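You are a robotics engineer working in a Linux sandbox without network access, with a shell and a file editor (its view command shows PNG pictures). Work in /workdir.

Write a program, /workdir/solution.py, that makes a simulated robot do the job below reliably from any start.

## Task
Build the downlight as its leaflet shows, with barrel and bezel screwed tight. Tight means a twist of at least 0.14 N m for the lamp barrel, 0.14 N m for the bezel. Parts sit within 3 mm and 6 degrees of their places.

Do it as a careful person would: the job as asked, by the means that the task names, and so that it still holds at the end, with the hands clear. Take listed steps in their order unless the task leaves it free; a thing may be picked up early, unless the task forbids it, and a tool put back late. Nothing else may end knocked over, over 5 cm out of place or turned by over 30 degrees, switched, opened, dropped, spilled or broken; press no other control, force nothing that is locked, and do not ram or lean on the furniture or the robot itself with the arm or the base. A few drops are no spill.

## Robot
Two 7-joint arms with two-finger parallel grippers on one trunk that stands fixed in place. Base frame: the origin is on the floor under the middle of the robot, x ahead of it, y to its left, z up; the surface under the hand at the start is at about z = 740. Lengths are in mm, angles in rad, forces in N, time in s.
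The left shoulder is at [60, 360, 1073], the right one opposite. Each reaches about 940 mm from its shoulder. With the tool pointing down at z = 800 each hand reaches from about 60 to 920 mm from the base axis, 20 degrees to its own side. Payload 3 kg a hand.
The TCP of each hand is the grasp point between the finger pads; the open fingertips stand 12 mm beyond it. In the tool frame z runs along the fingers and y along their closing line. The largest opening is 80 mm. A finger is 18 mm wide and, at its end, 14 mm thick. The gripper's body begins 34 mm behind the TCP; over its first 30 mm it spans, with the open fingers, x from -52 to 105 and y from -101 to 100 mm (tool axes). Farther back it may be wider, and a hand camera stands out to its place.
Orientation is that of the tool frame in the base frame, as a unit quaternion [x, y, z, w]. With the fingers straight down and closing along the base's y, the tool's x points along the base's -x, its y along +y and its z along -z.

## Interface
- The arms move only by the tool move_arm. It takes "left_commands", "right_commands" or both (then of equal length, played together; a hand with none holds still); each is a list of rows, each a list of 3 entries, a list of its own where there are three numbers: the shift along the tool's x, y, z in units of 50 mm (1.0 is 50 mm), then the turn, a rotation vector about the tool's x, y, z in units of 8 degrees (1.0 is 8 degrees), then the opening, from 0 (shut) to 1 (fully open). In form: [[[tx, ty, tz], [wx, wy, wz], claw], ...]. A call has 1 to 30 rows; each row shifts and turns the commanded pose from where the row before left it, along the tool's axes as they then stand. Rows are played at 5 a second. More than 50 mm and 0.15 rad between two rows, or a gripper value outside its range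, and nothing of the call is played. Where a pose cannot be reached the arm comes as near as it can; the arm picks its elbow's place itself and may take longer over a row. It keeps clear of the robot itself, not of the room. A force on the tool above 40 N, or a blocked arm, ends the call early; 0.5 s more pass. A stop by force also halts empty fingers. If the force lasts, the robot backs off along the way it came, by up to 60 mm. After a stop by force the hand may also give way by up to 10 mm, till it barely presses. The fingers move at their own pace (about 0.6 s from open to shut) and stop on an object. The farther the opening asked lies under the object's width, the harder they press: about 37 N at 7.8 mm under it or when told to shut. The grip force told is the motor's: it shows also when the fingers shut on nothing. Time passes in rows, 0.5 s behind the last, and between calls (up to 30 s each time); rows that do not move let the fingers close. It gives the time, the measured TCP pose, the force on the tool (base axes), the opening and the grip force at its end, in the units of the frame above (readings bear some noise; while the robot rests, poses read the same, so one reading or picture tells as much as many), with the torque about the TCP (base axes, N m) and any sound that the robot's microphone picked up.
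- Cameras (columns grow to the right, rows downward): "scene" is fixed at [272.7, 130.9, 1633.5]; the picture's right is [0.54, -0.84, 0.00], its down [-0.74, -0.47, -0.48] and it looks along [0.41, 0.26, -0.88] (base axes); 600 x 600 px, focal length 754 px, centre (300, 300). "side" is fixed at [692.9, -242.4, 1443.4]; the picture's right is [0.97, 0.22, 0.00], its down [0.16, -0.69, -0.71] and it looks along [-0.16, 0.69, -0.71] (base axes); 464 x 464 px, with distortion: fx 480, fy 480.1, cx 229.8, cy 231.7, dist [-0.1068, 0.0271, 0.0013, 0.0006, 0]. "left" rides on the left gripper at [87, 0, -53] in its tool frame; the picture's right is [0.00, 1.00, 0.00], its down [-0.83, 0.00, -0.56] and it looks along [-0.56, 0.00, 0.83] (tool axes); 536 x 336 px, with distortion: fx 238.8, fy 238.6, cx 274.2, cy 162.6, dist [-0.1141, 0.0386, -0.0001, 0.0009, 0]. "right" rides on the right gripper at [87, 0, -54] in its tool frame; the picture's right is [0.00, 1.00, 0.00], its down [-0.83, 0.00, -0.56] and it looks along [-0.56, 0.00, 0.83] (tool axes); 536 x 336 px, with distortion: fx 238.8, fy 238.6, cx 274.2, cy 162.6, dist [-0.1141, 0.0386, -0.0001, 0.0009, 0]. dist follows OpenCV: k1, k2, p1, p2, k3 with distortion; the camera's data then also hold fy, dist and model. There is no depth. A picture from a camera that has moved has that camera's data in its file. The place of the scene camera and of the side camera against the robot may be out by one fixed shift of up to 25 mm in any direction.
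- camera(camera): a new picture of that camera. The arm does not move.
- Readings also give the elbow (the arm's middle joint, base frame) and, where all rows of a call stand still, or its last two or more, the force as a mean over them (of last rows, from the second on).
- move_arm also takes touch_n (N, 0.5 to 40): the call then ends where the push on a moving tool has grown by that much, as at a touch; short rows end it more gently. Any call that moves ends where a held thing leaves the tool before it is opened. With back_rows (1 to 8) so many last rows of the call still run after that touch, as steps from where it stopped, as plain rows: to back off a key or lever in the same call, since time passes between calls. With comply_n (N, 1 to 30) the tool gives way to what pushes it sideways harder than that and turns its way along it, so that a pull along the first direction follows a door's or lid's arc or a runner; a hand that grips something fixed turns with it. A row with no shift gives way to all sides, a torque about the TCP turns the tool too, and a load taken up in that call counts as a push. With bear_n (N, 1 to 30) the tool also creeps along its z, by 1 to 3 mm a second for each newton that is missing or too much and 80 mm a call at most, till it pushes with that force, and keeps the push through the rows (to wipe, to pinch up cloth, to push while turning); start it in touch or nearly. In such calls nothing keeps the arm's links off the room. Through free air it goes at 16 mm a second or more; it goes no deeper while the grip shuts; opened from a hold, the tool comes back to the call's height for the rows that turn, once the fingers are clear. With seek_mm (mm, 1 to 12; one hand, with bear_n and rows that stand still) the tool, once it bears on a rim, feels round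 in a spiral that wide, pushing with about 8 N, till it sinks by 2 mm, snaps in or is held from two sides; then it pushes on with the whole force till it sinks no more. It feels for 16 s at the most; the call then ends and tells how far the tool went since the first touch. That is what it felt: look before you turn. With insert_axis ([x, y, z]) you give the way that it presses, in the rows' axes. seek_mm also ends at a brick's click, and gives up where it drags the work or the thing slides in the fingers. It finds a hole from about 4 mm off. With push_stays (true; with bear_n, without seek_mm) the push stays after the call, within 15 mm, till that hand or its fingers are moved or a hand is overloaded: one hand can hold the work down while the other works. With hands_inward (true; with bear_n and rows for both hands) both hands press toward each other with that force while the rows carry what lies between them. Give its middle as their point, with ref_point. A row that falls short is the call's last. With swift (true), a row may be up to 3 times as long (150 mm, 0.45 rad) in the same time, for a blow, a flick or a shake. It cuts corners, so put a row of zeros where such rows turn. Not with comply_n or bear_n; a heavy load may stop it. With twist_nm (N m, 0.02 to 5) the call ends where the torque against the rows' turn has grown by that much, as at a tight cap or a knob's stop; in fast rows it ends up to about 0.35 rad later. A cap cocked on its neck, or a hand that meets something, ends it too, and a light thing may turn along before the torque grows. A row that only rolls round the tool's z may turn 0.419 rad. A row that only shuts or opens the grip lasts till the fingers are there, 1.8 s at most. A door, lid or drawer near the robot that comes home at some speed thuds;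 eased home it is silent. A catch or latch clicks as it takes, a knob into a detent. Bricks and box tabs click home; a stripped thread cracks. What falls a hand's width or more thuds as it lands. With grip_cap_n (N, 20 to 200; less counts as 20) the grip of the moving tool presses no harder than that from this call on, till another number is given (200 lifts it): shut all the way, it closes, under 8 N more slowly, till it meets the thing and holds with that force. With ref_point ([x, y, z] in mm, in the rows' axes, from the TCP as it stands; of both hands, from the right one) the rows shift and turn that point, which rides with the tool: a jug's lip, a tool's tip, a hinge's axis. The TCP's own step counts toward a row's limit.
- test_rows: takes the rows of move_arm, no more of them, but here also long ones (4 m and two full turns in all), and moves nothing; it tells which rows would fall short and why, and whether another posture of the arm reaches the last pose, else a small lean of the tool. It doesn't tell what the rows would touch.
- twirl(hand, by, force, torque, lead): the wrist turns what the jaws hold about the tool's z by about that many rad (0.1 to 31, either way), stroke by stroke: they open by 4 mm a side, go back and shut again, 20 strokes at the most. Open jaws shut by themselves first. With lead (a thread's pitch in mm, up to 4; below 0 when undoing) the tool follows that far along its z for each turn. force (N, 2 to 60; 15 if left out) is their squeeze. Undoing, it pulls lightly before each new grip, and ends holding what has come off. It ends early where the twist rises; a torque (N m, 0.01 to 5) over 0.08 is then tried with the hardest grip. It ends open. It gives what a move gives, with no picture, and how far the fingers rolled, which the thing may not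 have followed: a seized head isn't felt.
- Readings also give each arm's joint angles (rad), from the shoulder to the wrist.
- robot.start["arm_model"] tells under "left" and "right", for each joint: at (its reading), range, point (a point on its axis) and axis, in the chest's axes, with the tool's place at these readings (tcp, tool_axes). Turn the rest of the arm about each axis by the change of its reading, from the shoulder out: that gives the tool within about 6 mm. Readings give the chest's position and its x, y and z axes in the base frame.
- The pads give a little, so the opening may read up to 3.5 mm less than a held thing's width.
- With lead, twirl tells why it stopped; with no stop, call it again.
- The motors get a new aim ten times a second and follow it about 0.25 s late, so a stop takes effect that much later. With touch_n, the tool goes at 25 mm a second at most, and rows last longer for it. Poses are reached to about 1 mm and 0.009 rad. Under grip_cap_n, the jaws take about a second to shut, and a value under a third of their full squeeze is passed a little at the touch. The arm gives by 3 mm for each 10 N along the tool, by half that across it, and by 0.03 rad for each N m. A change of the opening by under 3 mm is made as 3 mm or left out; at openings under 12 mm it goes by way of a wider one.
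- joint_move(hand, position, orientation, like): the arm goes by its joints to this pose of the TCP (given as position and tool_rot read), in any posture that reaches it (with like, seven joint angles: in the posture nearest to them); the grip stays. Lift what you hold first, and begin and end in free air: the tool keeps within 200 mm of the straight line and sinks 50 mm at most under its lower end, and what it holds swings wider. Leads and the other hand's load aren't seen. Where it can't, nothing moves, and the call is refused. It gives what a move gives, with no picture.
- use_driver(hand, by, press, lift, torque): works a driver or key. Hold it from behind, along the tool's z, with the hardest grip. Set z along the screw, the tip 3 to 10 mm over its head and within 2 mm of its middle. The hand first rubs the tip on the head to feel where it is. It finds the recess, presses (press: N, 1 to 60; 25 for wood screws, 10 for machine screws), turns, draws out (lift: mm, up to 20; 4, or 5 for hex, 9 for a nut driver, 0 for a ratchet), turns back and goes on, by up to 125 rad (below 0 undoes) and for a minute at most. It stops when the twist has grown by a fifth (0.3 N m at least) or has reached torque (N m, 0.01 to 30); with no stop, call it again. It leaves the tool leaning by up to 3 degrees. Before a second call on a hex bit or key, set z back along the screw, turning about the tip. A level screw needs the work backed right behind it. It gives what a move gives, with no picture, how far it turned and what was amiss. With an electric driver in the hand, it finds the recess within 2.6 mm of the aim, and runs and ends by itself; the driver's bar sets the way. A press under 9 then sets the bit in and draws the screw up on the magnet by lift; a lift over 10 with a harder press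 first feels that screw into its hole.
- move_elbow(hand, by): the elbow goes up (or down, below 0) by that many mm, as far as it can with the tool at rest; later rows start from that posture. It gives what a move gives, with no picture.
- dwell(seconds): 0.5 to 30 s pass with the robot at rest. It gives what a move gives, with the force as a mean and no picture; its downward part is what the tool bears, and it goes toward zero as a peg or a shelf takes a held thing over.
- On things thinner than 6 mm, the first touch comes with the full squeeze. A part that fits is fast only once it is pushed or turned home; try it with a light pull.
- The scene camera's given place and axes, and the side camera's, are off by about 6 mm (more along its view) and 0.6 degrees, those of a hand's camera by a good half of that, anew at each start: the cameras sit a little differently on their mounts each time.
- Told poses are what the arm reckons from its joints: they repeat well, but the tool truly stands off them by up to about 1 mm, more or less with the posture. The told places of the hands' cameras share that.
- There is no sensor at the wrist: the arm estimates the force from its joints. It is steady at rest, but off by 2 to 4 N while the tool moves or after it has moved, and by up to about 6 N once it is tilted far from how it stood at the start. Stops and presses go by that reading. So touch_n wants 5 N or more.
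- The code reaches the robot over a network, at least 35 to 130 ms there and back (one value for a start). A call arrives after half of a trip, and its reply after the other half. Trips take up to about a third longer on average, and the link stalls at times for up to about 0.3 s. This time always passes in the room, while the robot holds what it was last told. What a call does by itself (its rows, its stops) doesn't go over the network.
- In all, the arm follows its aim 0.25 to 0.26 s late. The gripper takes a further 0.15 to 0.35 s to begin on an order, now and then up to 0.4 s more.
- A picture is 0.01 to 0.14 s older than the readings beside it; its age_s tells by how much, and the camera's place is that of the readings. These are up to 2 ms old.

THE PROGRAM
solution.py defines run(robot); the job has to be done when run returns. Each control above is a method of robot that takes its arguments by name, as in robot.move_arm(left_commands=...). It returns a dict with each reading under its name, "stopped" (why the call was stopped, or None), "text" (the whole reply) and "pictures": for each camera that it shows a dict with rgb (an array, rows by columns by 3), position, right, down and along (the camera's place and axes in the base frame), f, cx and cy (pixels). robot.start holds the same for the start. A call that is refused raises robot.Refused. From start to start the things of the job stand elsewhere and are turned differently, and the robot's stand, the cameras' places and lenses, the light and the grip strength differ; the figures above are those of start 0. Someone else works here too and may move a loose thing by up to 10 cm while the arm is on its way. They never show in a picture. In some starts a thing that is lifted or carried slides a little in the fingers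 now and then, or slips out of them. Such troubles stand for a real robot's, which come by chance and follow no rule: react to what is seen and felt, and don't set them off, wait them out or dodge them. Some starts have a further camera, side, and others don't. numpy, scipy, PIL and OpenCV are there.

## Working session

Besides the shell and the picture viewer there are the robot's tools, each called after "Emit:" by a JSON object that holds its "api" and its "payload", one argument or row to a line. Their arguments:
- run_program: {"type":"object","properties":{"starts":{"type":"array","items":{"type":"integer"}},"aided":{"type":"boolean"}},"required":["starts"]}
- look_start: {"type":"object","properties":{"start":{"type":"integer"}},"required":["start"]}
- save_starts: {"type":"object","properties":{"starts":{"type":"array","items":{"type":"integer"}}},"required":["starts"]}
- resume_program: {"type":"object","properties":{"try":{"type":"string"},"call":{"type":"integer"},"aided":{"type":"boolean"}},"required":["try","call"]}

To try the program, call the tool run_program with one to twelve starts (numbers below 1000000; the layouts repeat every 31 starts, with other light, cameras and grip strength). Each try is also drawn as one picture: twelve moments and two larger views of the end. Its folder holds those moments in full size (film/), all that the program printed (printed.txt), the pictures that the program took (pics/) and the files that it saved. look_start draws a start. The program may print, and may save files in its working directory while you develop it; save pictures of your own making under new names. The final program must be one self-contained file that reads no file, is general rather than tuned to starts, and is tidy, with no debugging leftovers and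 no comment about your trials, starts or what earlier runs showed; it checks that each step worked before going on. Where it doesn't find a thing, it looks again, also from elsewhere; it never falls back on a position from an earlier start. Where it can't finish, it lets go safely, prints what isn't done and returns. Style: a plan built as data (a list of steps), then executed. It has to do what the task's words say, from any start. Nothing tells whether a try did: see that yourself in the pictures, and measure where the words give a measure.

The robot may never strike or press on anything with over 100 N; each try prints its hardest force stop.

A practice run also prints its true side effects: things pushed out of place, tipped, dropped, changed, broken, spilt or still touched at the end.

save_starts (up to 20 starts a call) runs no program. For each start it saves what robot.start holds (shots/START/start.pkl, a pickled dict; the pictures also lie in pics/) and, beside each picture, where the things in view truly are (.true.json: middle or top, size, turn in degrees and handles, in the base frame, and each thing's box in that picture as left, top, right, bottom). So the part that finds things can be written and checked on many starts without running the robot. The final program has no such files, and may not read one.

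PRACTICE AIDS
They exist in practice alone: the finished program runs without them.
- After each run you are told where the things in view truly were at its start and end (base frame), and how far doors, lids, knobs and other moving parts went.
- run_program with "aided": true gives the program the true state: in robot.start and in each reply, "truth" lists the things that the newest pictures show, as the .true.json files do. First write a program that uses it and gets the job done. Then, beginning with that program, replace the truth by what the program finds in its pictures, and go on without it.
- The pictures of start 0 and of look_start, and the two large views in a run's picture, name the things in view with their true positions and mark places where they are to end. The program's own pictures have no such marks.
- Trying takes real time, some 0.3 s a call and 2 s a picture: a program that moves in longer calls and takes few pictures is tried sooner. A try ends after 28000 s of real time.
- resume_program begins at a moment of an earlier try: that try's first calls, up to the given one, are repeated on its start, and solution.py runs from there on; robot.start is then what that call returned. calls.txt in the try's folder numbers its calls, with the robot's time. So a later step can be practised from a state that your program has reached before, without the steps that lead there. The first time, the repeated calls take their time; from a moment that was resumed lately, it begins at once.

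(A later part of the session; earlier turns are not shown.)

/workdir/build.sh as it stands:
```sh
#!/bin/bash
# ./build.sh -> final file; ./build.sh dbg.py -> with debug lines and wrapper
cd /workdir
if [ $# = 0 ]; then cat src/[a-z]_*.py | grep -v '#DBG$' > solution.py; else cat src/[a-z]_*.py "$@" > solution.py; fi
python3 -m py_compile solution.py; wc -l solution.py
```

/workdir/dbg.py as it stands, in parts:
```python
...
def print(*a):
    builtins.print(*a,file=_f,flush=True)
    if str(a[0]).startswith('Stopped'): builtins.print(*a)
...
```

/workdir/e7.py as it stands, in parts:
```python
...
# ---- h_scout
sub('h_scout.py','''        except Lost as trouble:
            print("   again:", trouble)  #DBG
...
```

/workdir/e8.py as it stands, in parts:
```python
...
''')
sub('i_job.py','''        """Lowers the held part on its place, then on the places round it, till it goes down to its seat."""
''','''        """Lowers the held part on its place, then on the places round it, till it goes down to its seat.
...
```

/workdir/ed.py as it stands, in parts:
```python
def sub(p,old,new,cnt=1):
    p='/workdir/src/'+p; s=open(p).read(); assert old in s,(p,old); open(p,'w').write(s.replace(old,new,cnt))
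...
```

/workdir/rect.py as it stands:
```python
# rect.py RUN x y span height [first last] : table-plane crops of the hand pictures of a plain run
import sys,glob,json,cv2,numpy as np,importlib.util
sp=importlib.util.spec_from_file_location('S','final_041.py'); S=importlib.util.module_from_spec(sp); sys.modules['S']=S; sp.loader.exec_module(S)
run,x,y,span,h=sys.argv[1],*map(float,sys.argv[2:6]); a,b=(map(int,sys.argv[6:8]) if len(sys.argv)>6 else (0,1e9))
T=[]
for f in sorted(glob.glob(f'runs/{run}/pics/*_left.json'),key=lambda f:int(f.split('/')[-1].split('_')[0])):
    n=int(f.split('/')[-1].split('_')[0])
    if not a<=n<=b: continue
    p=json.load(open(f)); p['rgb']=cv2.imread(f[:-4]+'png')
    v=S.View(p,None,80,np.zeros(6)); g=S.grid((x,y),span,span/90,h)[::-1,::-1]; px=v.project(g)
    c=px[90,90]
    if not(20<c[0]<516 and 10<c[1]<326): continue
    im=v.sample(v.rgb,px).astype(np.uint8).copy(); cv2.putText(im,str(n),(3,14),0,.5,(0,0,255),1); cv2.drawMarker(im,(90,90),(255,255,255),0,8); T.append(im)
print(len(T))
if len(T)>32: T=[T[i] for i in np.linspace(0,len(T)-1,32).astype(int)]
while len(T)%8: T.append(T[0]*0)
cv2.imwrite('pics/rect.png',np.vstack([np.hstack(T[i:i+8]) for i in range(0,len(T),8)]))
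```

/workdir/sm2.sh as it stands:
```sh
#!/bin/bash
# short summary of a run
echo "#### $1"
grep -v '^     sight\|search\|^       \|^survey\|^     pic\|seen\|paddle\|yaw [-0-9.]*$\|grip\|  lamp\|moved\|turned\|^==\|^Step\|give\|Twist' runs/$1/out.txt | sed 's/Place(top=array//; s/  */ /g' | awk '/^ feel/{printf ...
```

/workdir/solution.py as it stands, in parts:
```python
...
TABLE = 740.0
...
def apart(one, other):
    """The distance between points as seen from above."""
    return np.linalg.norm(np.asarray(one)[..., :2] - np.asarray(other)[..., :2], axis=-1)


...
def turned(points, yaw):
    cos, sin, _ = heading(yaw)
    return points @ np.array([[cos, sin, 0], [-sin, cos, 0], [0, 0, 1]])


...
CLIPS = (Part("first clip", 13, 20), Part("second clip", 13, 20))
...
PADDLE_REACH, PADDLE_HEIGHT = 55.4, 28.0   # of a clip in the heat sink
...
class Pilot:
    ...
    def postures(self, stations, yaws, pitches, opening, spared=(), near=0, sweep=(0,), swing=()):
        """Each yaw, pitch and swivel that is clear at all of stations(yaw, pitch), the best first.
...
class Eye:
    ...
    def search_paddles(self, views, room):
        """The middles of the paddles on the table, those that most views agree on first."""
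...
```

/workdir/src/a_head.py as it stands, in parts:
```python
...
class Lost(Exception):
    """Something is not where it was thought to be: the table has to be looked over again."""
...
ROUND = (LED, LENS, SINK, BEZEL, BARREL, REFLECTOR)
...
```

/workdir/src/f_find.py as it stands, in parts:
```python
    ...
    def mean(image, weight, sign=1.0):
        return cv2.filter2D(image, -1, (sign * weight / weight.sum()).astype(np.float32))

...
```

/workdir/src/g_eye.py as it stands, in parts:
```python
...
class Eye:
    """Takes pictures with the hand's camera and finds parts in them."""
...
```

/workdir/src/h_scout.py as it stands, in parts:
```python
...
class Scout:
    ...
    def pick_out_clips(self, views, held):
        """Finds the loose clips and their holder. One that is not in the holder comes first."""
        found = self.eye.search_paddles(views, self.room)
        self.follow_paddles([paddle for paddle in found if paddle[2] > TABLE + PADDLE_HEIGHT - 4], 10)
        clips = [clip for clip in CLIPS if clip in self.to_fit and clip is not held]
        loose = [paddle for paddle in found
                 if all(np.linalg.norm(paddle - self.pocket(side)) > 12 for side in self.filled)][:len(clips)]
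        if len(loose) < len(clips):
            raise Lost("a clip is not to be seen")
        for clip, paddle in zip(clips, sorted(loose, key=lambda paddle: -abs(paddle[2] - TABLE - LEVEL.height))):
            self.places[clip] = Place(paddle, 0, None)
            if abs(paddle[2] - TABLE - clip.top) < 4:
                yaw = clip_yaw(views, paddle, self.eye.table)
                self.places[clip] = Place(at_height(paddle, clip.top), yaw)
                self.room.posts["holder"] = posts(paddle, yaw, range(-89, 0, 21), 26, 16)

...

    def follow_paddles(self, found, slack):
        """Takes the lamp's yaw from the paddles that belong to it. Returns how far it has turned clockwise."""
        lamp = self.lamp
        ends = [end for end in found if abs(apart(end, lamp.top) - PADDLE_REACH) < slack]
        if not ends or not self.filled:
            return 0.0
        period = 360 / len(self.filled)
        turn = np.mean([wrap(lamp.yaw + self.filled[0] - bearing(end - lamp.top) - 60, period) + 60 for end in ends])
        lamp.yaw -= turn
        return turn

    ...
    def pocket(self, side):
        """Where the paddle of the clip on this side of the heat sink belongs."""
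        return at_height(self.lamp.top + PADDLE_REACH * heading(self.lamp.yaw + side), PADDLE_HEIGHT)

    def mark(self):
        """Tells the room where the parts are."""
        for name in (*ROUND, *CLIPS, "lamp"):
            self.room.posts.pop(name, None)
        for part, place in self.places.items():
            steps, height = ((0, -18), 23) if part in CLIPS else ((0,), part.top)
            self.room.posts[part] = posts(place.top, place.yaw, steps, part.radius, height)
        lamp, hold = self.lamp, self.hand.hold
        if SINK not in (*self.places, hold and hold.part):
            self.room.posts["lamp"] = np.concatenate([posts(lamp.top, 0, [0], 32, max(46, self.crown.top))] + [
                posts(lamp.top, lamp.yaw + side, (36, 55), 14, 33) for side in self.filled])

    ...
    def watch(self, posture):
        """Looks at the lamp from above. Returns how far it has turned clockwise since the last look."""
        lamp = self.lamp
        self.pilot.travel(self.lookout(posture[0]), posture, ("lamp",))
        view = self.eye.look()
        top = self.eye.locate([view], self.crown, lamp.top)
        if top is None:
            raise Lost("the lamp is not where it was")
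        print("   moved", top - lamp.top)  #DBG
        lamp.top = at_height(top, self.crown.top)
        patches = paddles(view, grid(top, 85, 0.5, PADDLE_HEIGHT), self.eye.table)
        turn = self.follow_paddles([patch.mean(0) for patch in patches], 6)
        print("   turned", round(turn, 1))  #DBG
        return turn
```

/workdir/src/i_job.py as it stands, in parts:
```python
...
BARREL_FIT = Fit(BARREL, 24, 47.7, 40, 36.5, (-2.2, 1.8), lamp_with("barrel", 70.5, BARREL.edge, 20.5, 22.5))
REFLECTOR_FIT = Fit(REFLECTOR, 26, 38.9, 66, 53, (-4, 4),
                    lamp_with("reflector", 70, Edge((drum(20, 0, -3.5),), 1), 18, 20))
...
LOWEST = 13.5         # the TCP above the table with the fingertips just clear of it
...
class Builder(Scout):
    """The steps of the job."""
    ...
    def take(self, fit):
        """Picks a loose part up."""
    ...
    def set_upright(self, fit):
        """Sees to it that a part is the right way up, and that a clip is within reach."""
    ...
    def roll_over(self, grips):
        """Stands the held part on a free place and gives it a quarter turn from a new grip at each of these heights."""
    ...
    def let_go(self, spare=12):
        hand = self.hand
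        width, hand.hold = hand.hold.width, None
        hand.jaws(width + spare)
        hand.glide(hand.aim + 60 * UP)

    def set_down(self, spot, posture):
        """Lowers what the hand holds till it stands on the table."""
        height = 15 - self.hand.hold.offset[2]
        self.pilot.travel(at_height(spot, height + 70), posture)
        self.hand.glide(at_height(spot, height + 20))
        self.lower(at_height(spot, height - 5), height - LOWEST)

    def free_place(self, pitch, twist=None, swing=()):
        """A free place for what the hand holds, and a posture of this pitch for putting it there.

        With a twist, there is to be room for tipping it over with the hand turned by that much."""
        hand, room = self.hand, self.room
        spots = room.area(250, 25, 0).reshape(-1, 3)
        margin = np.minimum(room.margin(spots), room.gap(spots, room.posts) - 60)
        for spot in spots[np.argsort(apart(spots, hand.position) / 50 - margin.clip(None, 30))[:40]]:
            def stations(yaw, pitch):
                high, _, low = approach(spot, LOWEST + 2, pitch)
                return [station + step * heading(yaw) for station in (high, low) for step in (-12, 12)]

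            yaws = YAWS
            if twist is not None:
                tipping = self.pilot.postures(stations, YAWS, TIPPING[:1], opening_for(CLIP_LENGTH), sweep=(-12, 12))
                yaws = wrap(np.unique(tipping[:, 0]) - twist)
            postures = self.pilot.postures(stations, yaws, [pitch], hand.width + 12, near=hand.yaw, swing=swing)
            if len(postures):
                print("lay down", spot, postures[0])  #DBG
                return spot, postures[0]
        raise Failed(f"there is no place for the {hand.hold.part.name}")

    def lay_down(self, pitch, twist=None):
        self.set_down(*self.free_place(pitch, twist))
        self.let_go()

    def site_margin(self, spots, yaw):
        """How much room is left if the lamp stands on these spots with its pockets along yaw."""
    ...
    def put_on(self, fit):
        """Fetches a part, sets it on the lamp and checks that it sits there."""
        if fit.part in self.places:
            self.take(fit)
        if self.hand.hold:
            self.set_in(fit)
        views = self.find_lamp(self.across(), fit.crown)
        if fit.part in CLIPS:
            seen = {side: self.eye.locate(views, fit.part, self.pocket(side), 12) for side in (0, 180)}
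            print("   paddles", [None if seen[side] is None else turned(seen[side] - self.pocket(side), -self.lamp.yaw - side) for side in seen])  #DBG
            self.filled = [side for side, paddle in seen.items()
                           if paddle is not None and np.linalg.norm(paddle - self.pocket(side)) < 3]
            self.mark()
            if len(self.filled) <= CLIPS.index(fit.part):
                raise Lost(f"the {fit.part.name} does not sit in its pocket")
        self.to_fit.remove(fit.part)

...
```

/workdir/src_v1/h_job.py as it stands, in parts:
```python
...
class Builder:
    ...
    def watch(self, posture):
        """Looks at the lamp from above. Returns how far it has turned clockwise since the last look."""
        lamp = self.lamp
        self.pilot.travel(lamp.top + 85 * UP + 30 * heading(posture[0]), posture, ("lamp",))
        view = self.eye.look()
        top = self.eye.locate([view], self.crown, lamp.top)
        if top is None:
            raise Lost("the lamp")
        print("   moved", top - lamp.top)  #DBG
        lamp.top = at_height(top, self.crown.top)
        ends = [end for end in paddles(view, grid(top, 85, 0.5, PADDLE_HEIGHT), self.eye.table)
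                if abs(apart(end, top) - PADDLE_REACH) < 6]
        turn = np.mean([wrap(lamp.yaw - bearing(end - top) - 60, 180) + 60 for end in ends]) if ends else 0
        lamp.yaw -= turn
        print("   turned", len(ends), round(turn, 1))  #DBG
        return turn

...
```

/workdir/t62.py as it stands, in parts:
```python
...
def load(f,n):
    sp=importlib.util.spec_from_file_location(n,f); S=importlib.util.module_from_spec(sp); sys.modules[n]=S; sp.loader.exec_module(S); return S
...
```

Emit:
{"api": "run_program", "payload": {
  "starts": [100,103,106,107],
  "aided": true
}}

```text
start 100: the program ran to its end; ended at 784 s after 718 calls; force stops 0; side effects: none; picture: runs/042_start100/film.png
truly, at the start (base frame, mm): heat sink middle [511.0, 74.0, 763.0], turned 85.0 degrees; led module middle [783.0, 182.0, 744.0], turned 84.0 degrees; spring clip middle [746.0, 323.0, 754.0], turned -112.0 degrees; spring clip middle [775.0, 394.0, 754.0], turned 68.0 degrees; reflector middle [583.0, 155.0, 750.0], turned 93.0 degrees; frosted lens middle [774.0, 253.0, 746.0], turned -5.0 degrees; lamp barrel middle [616.0, 300.0, 757.0], turned -152.0 degrees; bezel middle [528.0, 442.0, 750.0], turned -101.0 degrees; blue plug middle [488.0, -22.0, 746.0], turned 90.0 degrees; red plug middle [540.0, -22.0, 746.0], turned 90.0 degrees; green plug middle [592.0, -22.0, 746.0], turned 90.0 degrees; yellow plug middle [644.0, -22.0, 746.0], turned 90.0 degrees
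truly, at the end (base frame, mm): heat sink middle [536.0, 226.0, 763.0], turned -112.0 degrees; led module middle [536.0, 226.0, 784.0], turned -113.0 degrees; spring clip middle [519.0, 183.0, 762.0], turned -112.0 degrees; spring clip middle [554.0, 269.0, 762.0], turned 68.0 degrees; reflector middle [537.0, 227.0, 800.0], turned -11.0 degrees; frosted lens middle [538.0, 226.0, 813.0], turned -107.0 degrees; lamp barrel middle [536.0, 226.0, 789.0], turned 7.0 degrees; bezel middle [536.0, 226.0, 811.0], turned 155.0 degrees; clip holder middle [761.0, 359.0, 748.0], turned -112.0 degrees; red plug middle [540.0, -22.0, 746.0], turned 90.0 degrees; green plug middle [592.0, -22.0, 746.0], turned 90.0 degrees; blue plug middle [488.0, -22.0, 746.0], turned 90.0 degrees; yellow plug middle [644.0, -22.0, 746.0], turned 90.0 degrees; downlight leaflet middle [963.0, 292.0, 873.0], turned -80.0 degrees

start 103: the program ran to its end; ended at 948 s after 842 calls; force stops 0; side effects: none; picture: runs/042_start103/film.png
truly, at the start (base frame, mm): heat sink middle [497.0, 58.0, 763.0], turned 55.0 degrees; led module middle [544.0, 311.0, 744.0], turned -106.0 degrees; spring clip middle [620.0, 335.0, 754.0], turned -100.0 degrees; spring clip middle [634.0, 411.0, 754.0], turned 80.0 degrees; reflector middle [410.0, 251.0, 750.0], turned 79.0 degrees; frosted lens middle [376.0, 466.0, 746.0], turned 139.0 degrees; lamp barrel middle [625.0, 500.0, 757.0], turned -176.0 degrees; bezel middle [564.0, 206.0, 750.0], turned 66.0 degrees; blue plug middle [388.0, -22.0, 746.0], turned 90.0 degrees; red plug middle [440.0, -22.0, 746.0], turned 90.0 degrees; clip holder middle [627.0, 373.0, 748.0], turned -100.0 degrees; green plug middle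 [492.0, -22.0, 746.0], turned 90.0 degrees; yellow plug middle [544.0, -22.0, 746.0], turned 90.0 degrees
truly, at the end (base frame, mm): heat sink middle [442.0, 150.0, 763.0], turned -155.0 degrees; led module middle [442.0, 150.0, 784.0], turned 25.0 degrees; spring clip middle [399.0, 131.0, 762.0], turned -155.0 degrees; spring clip middle [484.0, 170.0, 762.0], turned 25.0 degrees; reflector middle [442.0, 150.0, 800.0], turned -3.0 degrees; frosted lens middle [442.0, 151.0, 813.0], turned 32.0 degrees; lamp barrel middle [442.0, 150.0, 789.0], turned -3.0 degrees; bezel middle [442.0, 150.0, 811.0], turned -29.0 degrees; red plug middle [440.0, -22.0, 746.0], turned 90.0 degrees; green plug middle [492.0, -22.0, 746.0], turned 90.0 degrees; blue plug middle [388.0, -22.0, 746.0], turned 90.0 degrees; yellow plug middle [544.0, -22.0, 746.0], turned 90.0 degrees; clip holder middle [627.0, 373.0, 748.0], turned -100.0 degrees; downlight leaflet middle [857.0, 273.0, 873.0], turned -81.0 degrees; brown mailer left inner wall middle [493.0, -577.0, 741.0], turned to 0.0 degrees (shut 90.0, open 0.0); socket lid middle [672.0, -555.0, 794.0], turned to -0.0 degrees (shut 0.0, open 115.0)
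truly, parts that move: brown mailer left inner wall turns from 90 (shut) to 0 (open) degrees: 0 at the start, 0 to 0 on the way, 0 at the end; socket lid turns from 0 (shut) to 115 (open) degrees: -0 at the start, -0 to -0 on the way, -0 at the end

start 106: the program ran to its end; ended at 525 s after 469 calls; force stops 0; side effects: none; picture: runs/042_start106/film.png
truly, at the start (base frame, mm): heat sink middle [668.0, 124.0, 763.0], turned -10.0 degrees; led module middle [555.0, 152.0, 744.0], turned 72.0 degrees; spring clip middle [683.0, 380.0, 754.0], turned -117.0 degrees; spring clip middle [718.0, 448.0, 754.0], turned 63.0 degrees; reflector middle [547.0, 221.0, 750.0], turned 72.0 degrees; frosted lens middle [587.0, 43.0, 746.0], turned -17.0 degrees; lamp barrel middle [689.0, 269.0, 757.0], turned -148.0 degrees; bezel middle [508.0, 314.0, 750.0], turned 3.0 degrees; green plug middle [592.0, -22.0, 746.0], turned 90.0 degrees; yellow plug middle [644.0, -22.0, 746.0], turned 90.0 degrees; red plug middle [540.0, -22.0, 746.0], turned 90.0 degrees; blue plug middle [488.0, -22.0, 746.0], turned 90.0 degrees; clip holder middle [700.0, 414.0, 748.0], turned -117.0 degrees; wiring chart middle [1007.0, -215.0, 933.0], turned -90.0 degrees
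truly, at the end (base frame, mm): heat sink middle [531.0, 378.0, 763.0], turned 0.0 degrees; led module middle [555.0, 152.0, 744.0], turned 72.0 degrees; spring clip middle [683.0, 380.0, 754.0], turned -117.0 degrees; spring clip middle [577.0, 379.0, 762.0], turned 0.0 degrees; reflector middle [547.0, 221.0, 750.0], turned 72.0 degrees; frosted lens middle [587.0, 43.0, 746.0], turned -17.0 degrees; lamp barrel middle [689.0, 269.0, 757.0], turned -148.0 degrees; bezel middle [508.0, 314.0, 750.0], turned 3.0 degrees; clip holder middle [700.0, 414.0, 748.0], turned -117.0 degrees; downlight leaflet middle [908.0, 279.0, 873.0], turned -87.0 degrees; green plug middle [592.0, -22.0, 746.0], turned 90.0 degrees; red plug middle [540.0, -22.0, 746.0], turned 90.0 degrees; yellow plug middle [644.0, -22.0, 746.0], turned 90.0 degrees
Stopped: the first clip does not turn the right way up. Not done: put the first clip in; put the second clip in; set the LED module on its pins; set the barrel on; screw the barrel tight; put the reflector in; lay the lens on; set the bezel on; screw the bezel tight.

start 107: the program ran to its end; ended at 760 s after 725 calls; force stops 0; side effects: none; picture: runs/042_start107/film.png
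truly, at the start (base frame, mm): heat sink middle [519.0, 344.0, 763.0], turned 24.0 degrees; led module middle [412.0, 342.0, 744.0], turned -138.0 degrees; spring clip middle [633.0, 328.0, 754.0], turned -104.0 degrees; spring clip middle [652.0, 402.0, 754.0], turned 76.0 degrees; reflector middle [538.0, 247.0, 750.0], turned 126.0 degrees; frosted lens middle [628.0, 252.0, 746.0], turned -111.0 degrees; lamp barrel middle [456.0, 455.0, 757.0], turned 115.0 degrees; bezel middle [657.0, 66.0, 750.0], turned 107.0 degrees; green plug middle [492.0, -22.0, 746.0], turned 90.0 degrees; red plug middle [440.0, -22.0, 746.0], turned 90.0 degrees; yellow plug middle [544.0, -22.0, 746.0], turned 90.0 degrees; blue plug middle [388.0, -22.0, 746.0], turned 90.0 degrees; downlight leaflet middle [837.0, 254.0, 873.0], turned -97.0 degrees
truly, at the end (base frame, mm): heat sink middle [532.0, 354.0, 763.0], turned -151.0 degrees; led module middle [532.0, 353.0, 784.0], turned 29.0 degrees; spring clip middle [573.0, 376.0, 762.0], turned 29.0 degrees; spring clip middle [492.0, 332.0, 762.0], turned -151.0 degrees; reflector middle [532.0, 353.0, 800.0], turned 43.0 degrees; frosted lens middle [532.0, 353.0, 813.0], turned 153.0 degrees; lamp barrel middle [532.0, 354.0, 789.0], turned -61.0 degrees; bezel middle [532.0, 354.0, 811.0], turned 7.0 degrees; clip holder middle [642.0, 366.0, 748.0], turned -105.0 degrees; downlight leaflet middle [837.0, 254.0, 873.0], turned -97.0 degrees; yellow plug middle [544.0, -22.0, 746.0], turned 90.0 degrees; green plug middle [492.0, -22.0, 746.0], turned 90.0 degrees; brown mailer left inner wall middle [493.0, -577.0, 741.0], turned to 0.0 degrees (shut 90.0, open 0.0); socket lid middle [672.0, -555.0, 794.0], turned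 to -0.0 degrees (shut 0.0, open 115.0); red plug middle [440.0, -22.0, 746.0], turned 90.0 degrees
truly, parts that move: brown mailer left inner wall turns from 90 (shut) to 0 (open) degrees: 0 at the start, 0 to 0 on the way, 0 at the end; socket lid turns from 0 (shut) to 115 (open) degrees: -0 at the start, -0 to -0 on the way, -0 at the end
```

```bash
cd /workdir; ./sm2.sh 042_start106 | cut -c1-200; awk '/^Step 4/,/^examined/' runs/042_start106/out.txt | grep -v '^       \|sight\|search' | cut -c1-230 | head -60
```

```text
#### 042_start106
room 544.0 815.4913793103448 428.0
mount heat sink [-3.74 -0.21 1.72 -0.03 0.31 0.11] [ 1. 0.05 -0.69] 6 [0.14 0.22 0.35 0.72 0.69 1.26]
site [-32.0, -33.0, -33.0, -12.0, -12.0, 4.0] (array([665.49, 164. , 780. ]), 150) 20.0

take first clip [62. 10. -0.5] put  travel gap 14.4 None [721.75 114.64 806.9 -9.52 10. -0.5 ]
{0.0,0.0:9.9}{-0.9,0.0:9.8}{0.9,0.0:10.4}{-1.8,0.0:9.5}{1.8,0.0:9.8}{0.0,-0.9:10.5}{0.0,0.9:-0.3} Looking again: the first clip does not sit in its pocket.
 lies [721.62 115.52 767.79] [2.98 2.27 1.77 1.85 2.14] (-9, Lie(height=20, tilt=0, roll=0))
examined first clip ([721.62, 115.52, 767.79]), yaw=-9, lie=Lie(height=20, tilt=0, roll=0))
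seize first clip 1 [-9. 10. -0.5] 14.2 29.787051992123452
lay down [585.49 379. 740. ] [ 0. 10. -0.5]
 lies [586.05 380.36 767.49] [3.03 2.39 1.88 1.97 2.18] (0, Lie(height=20, tilt=0, roll=0))
examined first clip ([586.05, 380.36, 767.49]), yaw=0, lie=Lie(height=20, tilt=0, roll=0))
seize first clip 1 [ 0. 0. -0.5] 14.2 29.48941482214377
lay down [585.49 379. 740. ] [ 0. 0. -0.5]
 lies [585.92 379.26 768.2 ] [2.97 2.28 1.86 1.91 2.14] (0, Lie(height=20, tilt=0, roll=0))
examined first clip ([585.92, 379.26, 768.2 ]), yaw=0, lie=Lie(height=20, tilt=0, roll=0))
seize first clip 1 [ 0. 0. -0.5] 14.2 30.2014172777333
lay down [585.49 379. 740. ] [ 0. 0. -0.5]
 lies [586.51 377.43 767.86] [3.03 2.35 1.9 1.93 2.13] (0, Lie(height=20, tilt=0, roll=0))
examined first clip ([586.51, 377.43, 767.86]), yaw=0, lie=Lie(height=20, tilt=0, roll=0))
seize first clip 1 [ 0. 0. -0.5] 14.2 29.864952275740166
lay down [585.49 379. 740. ] [ 0. 0. -0.5]
 lies [586.79 379.08 768.07] [3.02 2.3 1.85 1.93 2.15] (0, Lie(height=20, tilt=0, roll=0))
examined first clip ([586.79, 379.08, 768.07]), yaw=0, lie=Lie(height=20, tilt=0, roll=0))
seize first clip 1 [ 0. 0. -0.5] 14.2 30.07239313047296
lay down [585.49 379. 740. ] [ 0. 0. -0.5]
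 lies [585.7 379.46 768.23] [2.97 2.25 1.83 1.9 2.11] (0, Lie(height=20, tilt=0, roll=0))
examined first clip ([585.7 , 379.46, 768.23]), yaw=0, lie=Lie(height=20, tilt=0, roll=0))
seize first clip 1 [ 0. 0. -0.5] 14.2 30.230197414428517
lay down [585.49 379. 740. ] [ 0. 0. -0.5]
 lies [587.51 379.08 768.28] [2.99 2.27 1.88 1.9 2.1 ] (0, Lie(height=20, tilt=0, roll=0))
examined first clip ([587.51, 379.08, 768.28]), yaw=0, lie=Lie(height=20, tilt=0, roll=0))
seize first clip 1 [ 0. 0. -0.5] 14.2 30.284776566466007
lay down [585.49 379. 740. ] [ 0. 0. -0.5]
 lies [585.88 378.24 767.96] [3. 2.32 1.87 1.91 2.13] (0, Lie(height=20, tilt=0, roll=0))
examined first clip ([585.88, 378.24, 767.96]), yaw=0, lie=Lie(height=20, tilt=0, roll=0))
seize first clip 1 [ 0. 0. -0.5] 14.2 29.95534301054829
lay down [585.49 379. 740. ] [ 0. 0. -0.5]
Stopped: the first clip does not turn the right way up. Not done: put the first clip in; put the second clip in; set the LED module on its pins; set the barrel on; screw 

Step 4: put the first clip in.
take first clip [62.  10.  -0.5]
     pic 16 call 50 ('sink', 668, 124, 763, -10, 0)
   seen [-0.43  0.1   0.  ]
     pic 17 call 52 ('sink', 668, 124, 763, -10, 0)
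   seen [0.88 0.02 0.  ]
   grip [-0.22 -0.24  0.32] 14.3
     pic 18 call 62 ('sink', 668, 124, 763, -10, 0) ('clip', 702, 119, 872, -10, 10)
     pic 19 call 64 ('sink', 668, 124, 763, -10, 0) ('clip', 657, 127, 848, -10, 10)
   lamp [667.42 123.76 780.  ] [-0.5  -1.25  0.  ]
put first clip 0 [-9.52 10.   -0.5 ] [  0.31  -0.   -23.2 ] Place(top=array([667.42, 123.76, 780.  ]), yaw=-9.524876800681625, lie=Lie(height=20, tilt=0, roll=0))
   travel gap 14.4 None [721.75 114.64 806.9   -9.52  10.    -0.5 ]
   feel 0.0 0.0 9.9 short
   feel -0.9 0.0 9.8 short
   feel 0.9 0.0 10.4 short
   feel -1.8 0.0 9.5 short
   feel 1.8 0.0 9.8 short
   feel 0.0 -0.9 10.5 short
   feel 0.0 0.9 -0.3 short
     pic 20 call 153 ('sink', 667, 125, 763, -10, 0) ('clip', 713, 117, 762, -10, 4)
     pic 21 call 155 ('sink', 667, 125, 763, -10, 0) ('clip', 713, 117, 762, -10, 4)
   lamp [666.56 124.97 778.03] [-0.86  1.21 -1.97]
   yaw -9.8
   paddles [array([ 1.42,  0.52, -3.29]), None]
  Looking again: the first clip does not sit in its pocket.
     pic 22 call 161 ('sink', 667, 125, 763, -10, 0) ('clip', 713, 117, 762, -10, 4)
     pic 23 call 165 ('sink', 667, 125, 763, -10, 0) ('clip', 713, 117, 762, -10, 4)
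     pic 24 call 168 ('sink', 667, 125, 763, -10, 0) ('clip', 713, 117, 762, -10, 4)
     pic 25 call 172 ('sink', 667, 125, 763, -10, 0) ('clip', 713, 117, 762, -10, 4)
   paddle at [721.41 115.36 766.62] 3
   paddle at [678.62 372.85 760.34] 2
survey {'LED module': (array([554.11, 152.17, 747.5 ]), 0.0), 'lens': (array([586.48,  43.14, 752.  ]), 0.0), 'bezel': (array([507.64, 314.49, 761.  ]), 0.0), 'barrel': (array([688.78, 269.67, 774.  ]), 0.0), 'reflector': (array([
     pic 26 call 175 ('sink', 667, 125, 763, -10, 0) ('clip', 713, 117, 762, -10, 4)
     pic 27 call 178 ('sink', 667, 125, 763, -10, 0) ('clip', 713, 117, 762, -10, 4)
     pic 28 call 181 ('sink', 667, 125, 763, -10, 0) ('clip', 713, 117, 762, -10, 4)
   lies [721.62 115.52 767.79] [2.98 2.27 1.77 1.85 2.14] (-9, Lie(height=20, tilt=0, roll=0))
examined first clip Place(top=array([721.62, 115.52, 767.79]), yaw=-9, lie=Lie(height=20, tilt=0, roll=0))
```

```bash
cd /workdir && cat > t63.py <<'E'
import re,glob,numpy as np
R=[]
for f in sorted(glob.glob('runs/0[34]*/out.txt')):
    dz=0
    for l in open(f):
        m=re.match(r'\s+lamp \[.*?\] \[(.*?)\]',l)
        if m: dz=float(m[1].split()[2])
        if l.startswith('   paddles'):
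            for a in re.findall(r'array\(\[(.*?)\]\)',l):
                v=[float(x) for x in a.split(',')]; R.append(v+[dz])
                if np.linalg.norm(v)>2.2: print(f[5:-8],v,dz)
R=np.array(R); print(len(R),R.mean(0).round(2),R.std(0).round(2),(R[:,2]-R[:,3]).std())
# the same for the lamp's height and the surveyed paddles
D=[]
for f in sorted(glob.glob('runs/0[34]*/out.txt')):
    for l in open(f):
        m=re.match(r'\s+lamp \[.*?\] \[(.*?)\]',l)
        if m:
            D.append(float(m[1].split()[2]))
            if abs(D[-1])>2.5: print(f[5:-8],l.strip())
print(len(D),np.std(D))
H=[float(m[1].split()[2])-740 for f in glob.glob('runs/0[34]*/out.txt') for l in open(f) if (m:=re.match(r'\s+paddle at \[(.*?)\]',l))]
print(np.histogram(H,np.arange(0,42,1.))[0])
E
python3 t63.py; python3 rect.py 041_start103 610 440 110 10 225 420
```

```text
040_start25 [0.78, 1.26, -1.64] -1.36
042_start106 [1.42, 0.52, -3.29] -1.97
93 [ 0.4  -0.13 -0.63 -0.26] [0.24 0.5  0.62 0.55] 0.2352698000805087
042_start106 lamp [667.93 125.01 776.44] [ 0.21  1.02 -3.56]
463 0.6277937829708174
[  0   0   0   0   1   0   4   6   1   0   0   1   0   1   0  10   0   1
  30 176 116   2   0   0   0  18  47  30  26   0   0   0   0   0   0   0
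   0   0   0   0   0]
18
```

View /workdir/pics/rect.png

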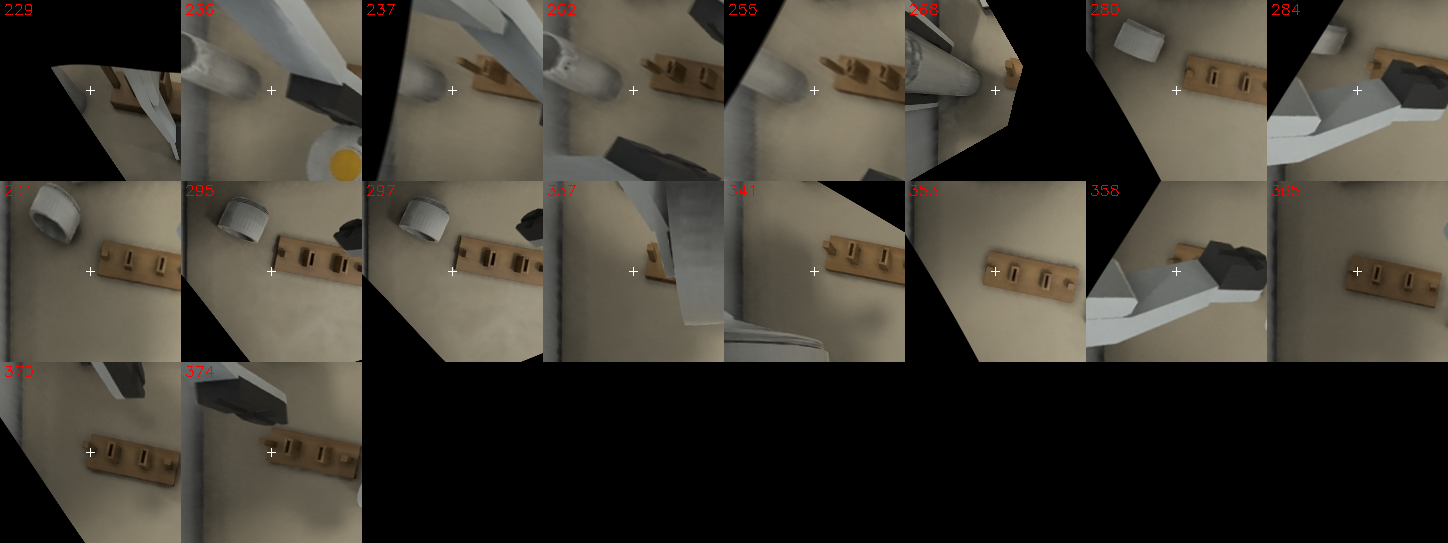

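```bash
cd /workdir && sed -n '296,354p' runs/041_start103/calls.txt | awk '{printf "%s:%s:%s ",$1,$2,$4}'; echo; python3 - <<'E'
import cv2,glob,json,numpy as np
T=[]
for f in sorted(glob.glob('runs/041_start103/pics/*_left.json')):
    n=int(f.split('/')[-1].split('_')[0])
    if 291<=n<=358:
        p=json.load(open(f)); im=cv2.imread(f[:-4]+'png'); cv2.putText(im,f"{n} {np.round(p['position']).astype(int)}",(3,16),0,.55,(0,0,255),2); T.append(im)
while len(T)%3: T.append(T[0]*0)
cv2.imwrite('pics/raw.png',np.vstack([np.hstack(T[i:i+3]) for i in range(0,len(T),3)]))
E
```

```text
296:354.9:joint_move 297:356.4:joint_move 298:356.5:camera 299:358.3:joint_move 300:360.2:joint_move 301:360.3:camera 302:362.2:joint_move 303:364.1:joint_move 304:364.1:camera 305:366.6:move_arm 306:368.8:joint_move 307:369.6:move_arm 308:372.3:move_arm 309:373.4:move_arm 310:374.8:move_arm 311:376.6:move_arm 312:378.4:move_arm 313:379.6:move_arm 314:381.4:joint_move 315:383.0:joint_move 316:383.0:camera 317:384.6:joint_move 318:386.1:joint_move 319:387.7:joint_move 320:387.7:camera 321:389.1:joint_move 322:390.6:joint_move 323:390.6:camera 324:392.2:joint_move 325:393.6:joint_move 326:395.0:joint_move 327:395.1:camera 328:400.5:joint_move 329:400.6:camera 330:402.4:joint_move 331:404.2:joint_move 332:404.3:camera 333:406.2:joint_move 334:408.0:joint_move 335:408.1:camera 336:409.5:move_arm 337:411.0:joint_move 338:411.8:move_arm 339:414.6:move_arm 340:415.8:move_arm 341:417.5:move_arm 342:418.6:move_arm 343:420.2:move_arm 344:422.8:joint_move 345:424.7:joint_move 346:425.9:move_arm 347:427.3:move_arm 348:428.0:move_arm 349:428.8:move_arm 350:429.6:move_arm 351:430.3:move_arm 352:431.1:move_arm 353:431.8:move_arm 354:432.6:move_arm 
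```

View /workdir/pics/raw.png

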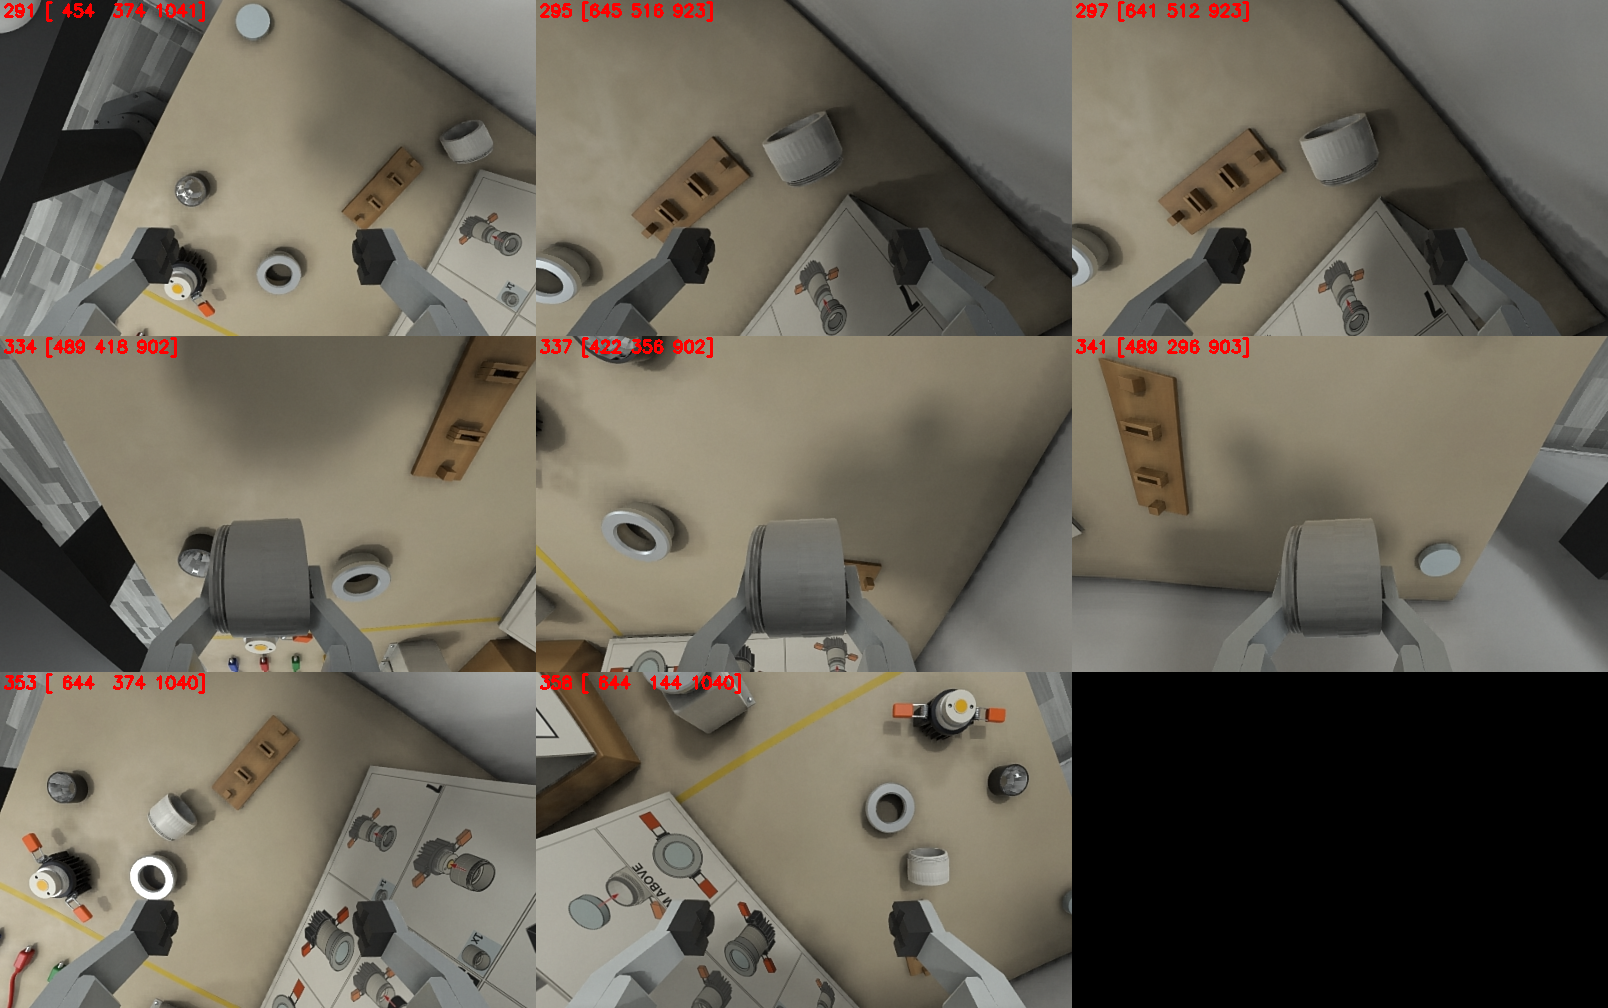

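```bash
cd /workdir && cat > e13.py <<'E'
from ed import *
sub('h_scout.py','''        """Finds the loose clips and their holder. One that is not in the holder comes first."""
        found = self.eye.search_paddles(views, self.room)
        self.follow_paddles([paddle for paddle in found if paddle[2] > TABLE + PADDLE_HEIGHT - 4], 10)
        clips = [clip for clip in CLIPS if clip in self.to_fit and clip is not held]
''','''        """Finds the clips in the lamp, the loose ones and their holder. One that is not in the holder comes first."""
        found = self.eye.search_paddles(views, self.room)
        seated = [paddle for paddle in found if self.offered and self.sits(paddle)]
        if any(apart(*two) > PADDLE_REACH for two in combinations(seated, 2)):
            self.filled = [0, 180]
        elif seated and not self.filled:
            self.filled = [0]
        self.follow_paddles(seated)
        clips = [clip for clip in self.missing_clips() if clip is not held]
''')
sub('h_scout.py','''    def follow_paddles(self, found, slack):''','''    def follow_paddles(self, found):''')
sub('h_scout.py','''PADDLE_REACH) < slack]''','''PADDLE_REACH) < 6]''')
sub('h_scout.py','''for patch in patches], 6)''','''for patch in patches])''')
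sub('h_scout.py','''    def mark(self):''','''    def sits(self, paddle):
        """Whether a paddle is that of a clip in a pocket, however the lamp is turned."""
        return abs(apart(paddle, self.lamp.top) - PADDLE_REACH) < 5 and -5 < paddle[2] - TABLE - PADDLE_HEIGHT < 3

    def missing_clips(self):
        return CLIPS[len(self.filled):]

    def mark(self):''')
sub('i_job.py','''        if fit.part in CLIPS:
            seen =''','''        if fit.part in self.missing_clips():
            seen =''')
sub('i_job.py','''            self.filled = [side for side, paddle in seen.items()
                           if paddle is not None and np.linalg.norm(paddle - self.pocket(side)) < 3]
            self.mark()
            if len(self.filled) <= CLIPS.index(fit.part):
''','''            self.filled = [side for side, paddle in seen.items() if paddle is not None and self.sits(paddle)]
            self.mark()
            if fit.part in self.missing_clips():
''')
sub('i_job.py','''    def lay_down(self, pitch, twist=None):
        self.set_down(*self.free_place(pitch, twist))
        self.let_go()
''','''    def lay_down(self, pitch, twist=None):
        """Leaves what the hand holds on a free place. The jaws open fully, as their pads may be inside a ring."""
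        self.set_down(*self.free_place(pitch, twist))
        self.let_go(80)
''')
sub('i_job.py','''self.pilot.postures(stations, yaws, [pitch], hand.width + 12, near=hand.yaw, swing=swing)''','''self.pilot.postures(stations, yaws, [pitch], 80, near=hand.yaw, swing=swing)''')
E
python3 e13.py; ./build.sh; awk 'length>120' solution.py; python3 lint.py | grep -v shadows; ./build.sh dbg.py; cat exp_over.py | head -50; cat exp_drop.py | head -40
```

```text
1650 solution.py
once: ['numpy', 'run']
1710 solution.py


def _invert_bezel(b):
    hand = b.hand
    hold = hand.hold
    spots = b.room.area(250, 25, 0).reshape(-1, 3)
    margin = np.minimum(b.room.margin(spots), b.room.gap(spots, b.room.posts) - 60)
    for spot in spots[np.argsort(-margin)[:40]]:
        ps = b.pilot.postures(lambda y, p: [at_height(spot, 66 if p < 0 else 17)], YAWS, [hand.pitch], 70, swing=(28, -90))
        if len(ps):
            break
    yaw, _, swivel = ps[0]
    b.set_down(spot, ps[0])
    b.let_go()
    b.pilot.travel(at_height(spot, 75), [yaw, 28, swivel])
    b.grip(BEZEL, at_height(spot, 17), yaw, 50, 70)
    hand.hold = hold
    hand.glide(at_height(spot, 90))
    b.pilot.travel(at_height(spot, 90), [yaw, -89, swivel])
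    b.pilot.travel(at_height(spot, 66), [yaw, -89, swivel])
    hand.hold = None
    hand.jaws(80)
    b.pilot.travel(at_height(spot, 130), [yaw, -89, swivel])
    b.pilot.travel(at_height(spot, 150), [yaw, 0, swivel])


_done = set()


def _spoil(b, fit):
    part = fit.part
    if part in _done:
        b.set_upright(fit)
        print("RIGHTED", part.name, b.places[part])
        return
    b.take(fit)
    _done.add(part)
    side = part in (BARREL, REFLECTOR)
    print("FLIP", part.name, "side" if side else "over")
    if part is BEZEL:
        _invert_bezel(b)
    else:
        b.roll_over([max(LOWEST, part.top / 2), part.radius][:1 if side else 2])
    raise Lost("overturned on purpose")


def _end(b):
    b.overview(CORNERS[:2])
    raise Failed("experiment over")



_lift, _dropped = Builder.lift, set()
def _lift_and_drop(self, hold):
    _lift(self, hold)
    if hold.part in CLIPS and hold.part not in _dropped:
        _dropped.add(hold.part)
        if hold.part is CLIPS[1]: self.hand.glide(self.hand.aim + [-20, -10, -40])
        print("DROP")
        self.hand.hold = None
        self.hand.jaws(60)
        raise Lost("dropped")
Builder.lift = _lift_and_drop
PLAN = PLAN[:5]
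```

```bash
cd /workdir && sed -n 50,70p exp_over.py; cat > exp_check.py <<'E'


_blind = {CLIPS[0]: 2, CLIPS[1]: 2}
_locate = Eye.locate
def _locate2(self, views, part, guess, span=15):
    if span == 12 and _blind.get(part):
        _blind[part] -= 1
        print("BLIND", part.name)
        return None
    return _locate(self, views, part, guess, span)
Eye.locate = _locate2
_seize, _ends = Builder.seize, set()
def _seize2(self, part, ways):
    if part in ROUND and part not in _ends and len(ways) == 2:
        _ends.add(part)
        print("BY ENDS", part.name)
        return _seize(self, part, ways[1:]) + 1
    return _seize(self, part, ways)
Builder.seize = _seize2
_done = set()
def _spoil(b, fit):
    part = fit.part
    if part in _done:
        b.set_upright(fit)
        print("RIGHTED", part.name, b.places[part])
        return
    b.take(fit)
    _done.add(part)
    b.roll_over([max(LOWEST, part.top / 2)])
    raise Lost("overturned on purpose")
PLAN = PLAN[:5] + [("barrel", _spoil, BARREL_FIT), ("reflector", _spoil, REFLECTOR_FIT)]
E
./build.sh exp_check.py dbg.py
```

```text
PLAN[2:] = [("flip", _spoil, fit) for fit in (BARREL_FIT, LENS_FIT, BEZEL_FIT, REFLECTOR_FIT)] + [("end", _end)]
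1741 solution.py
```

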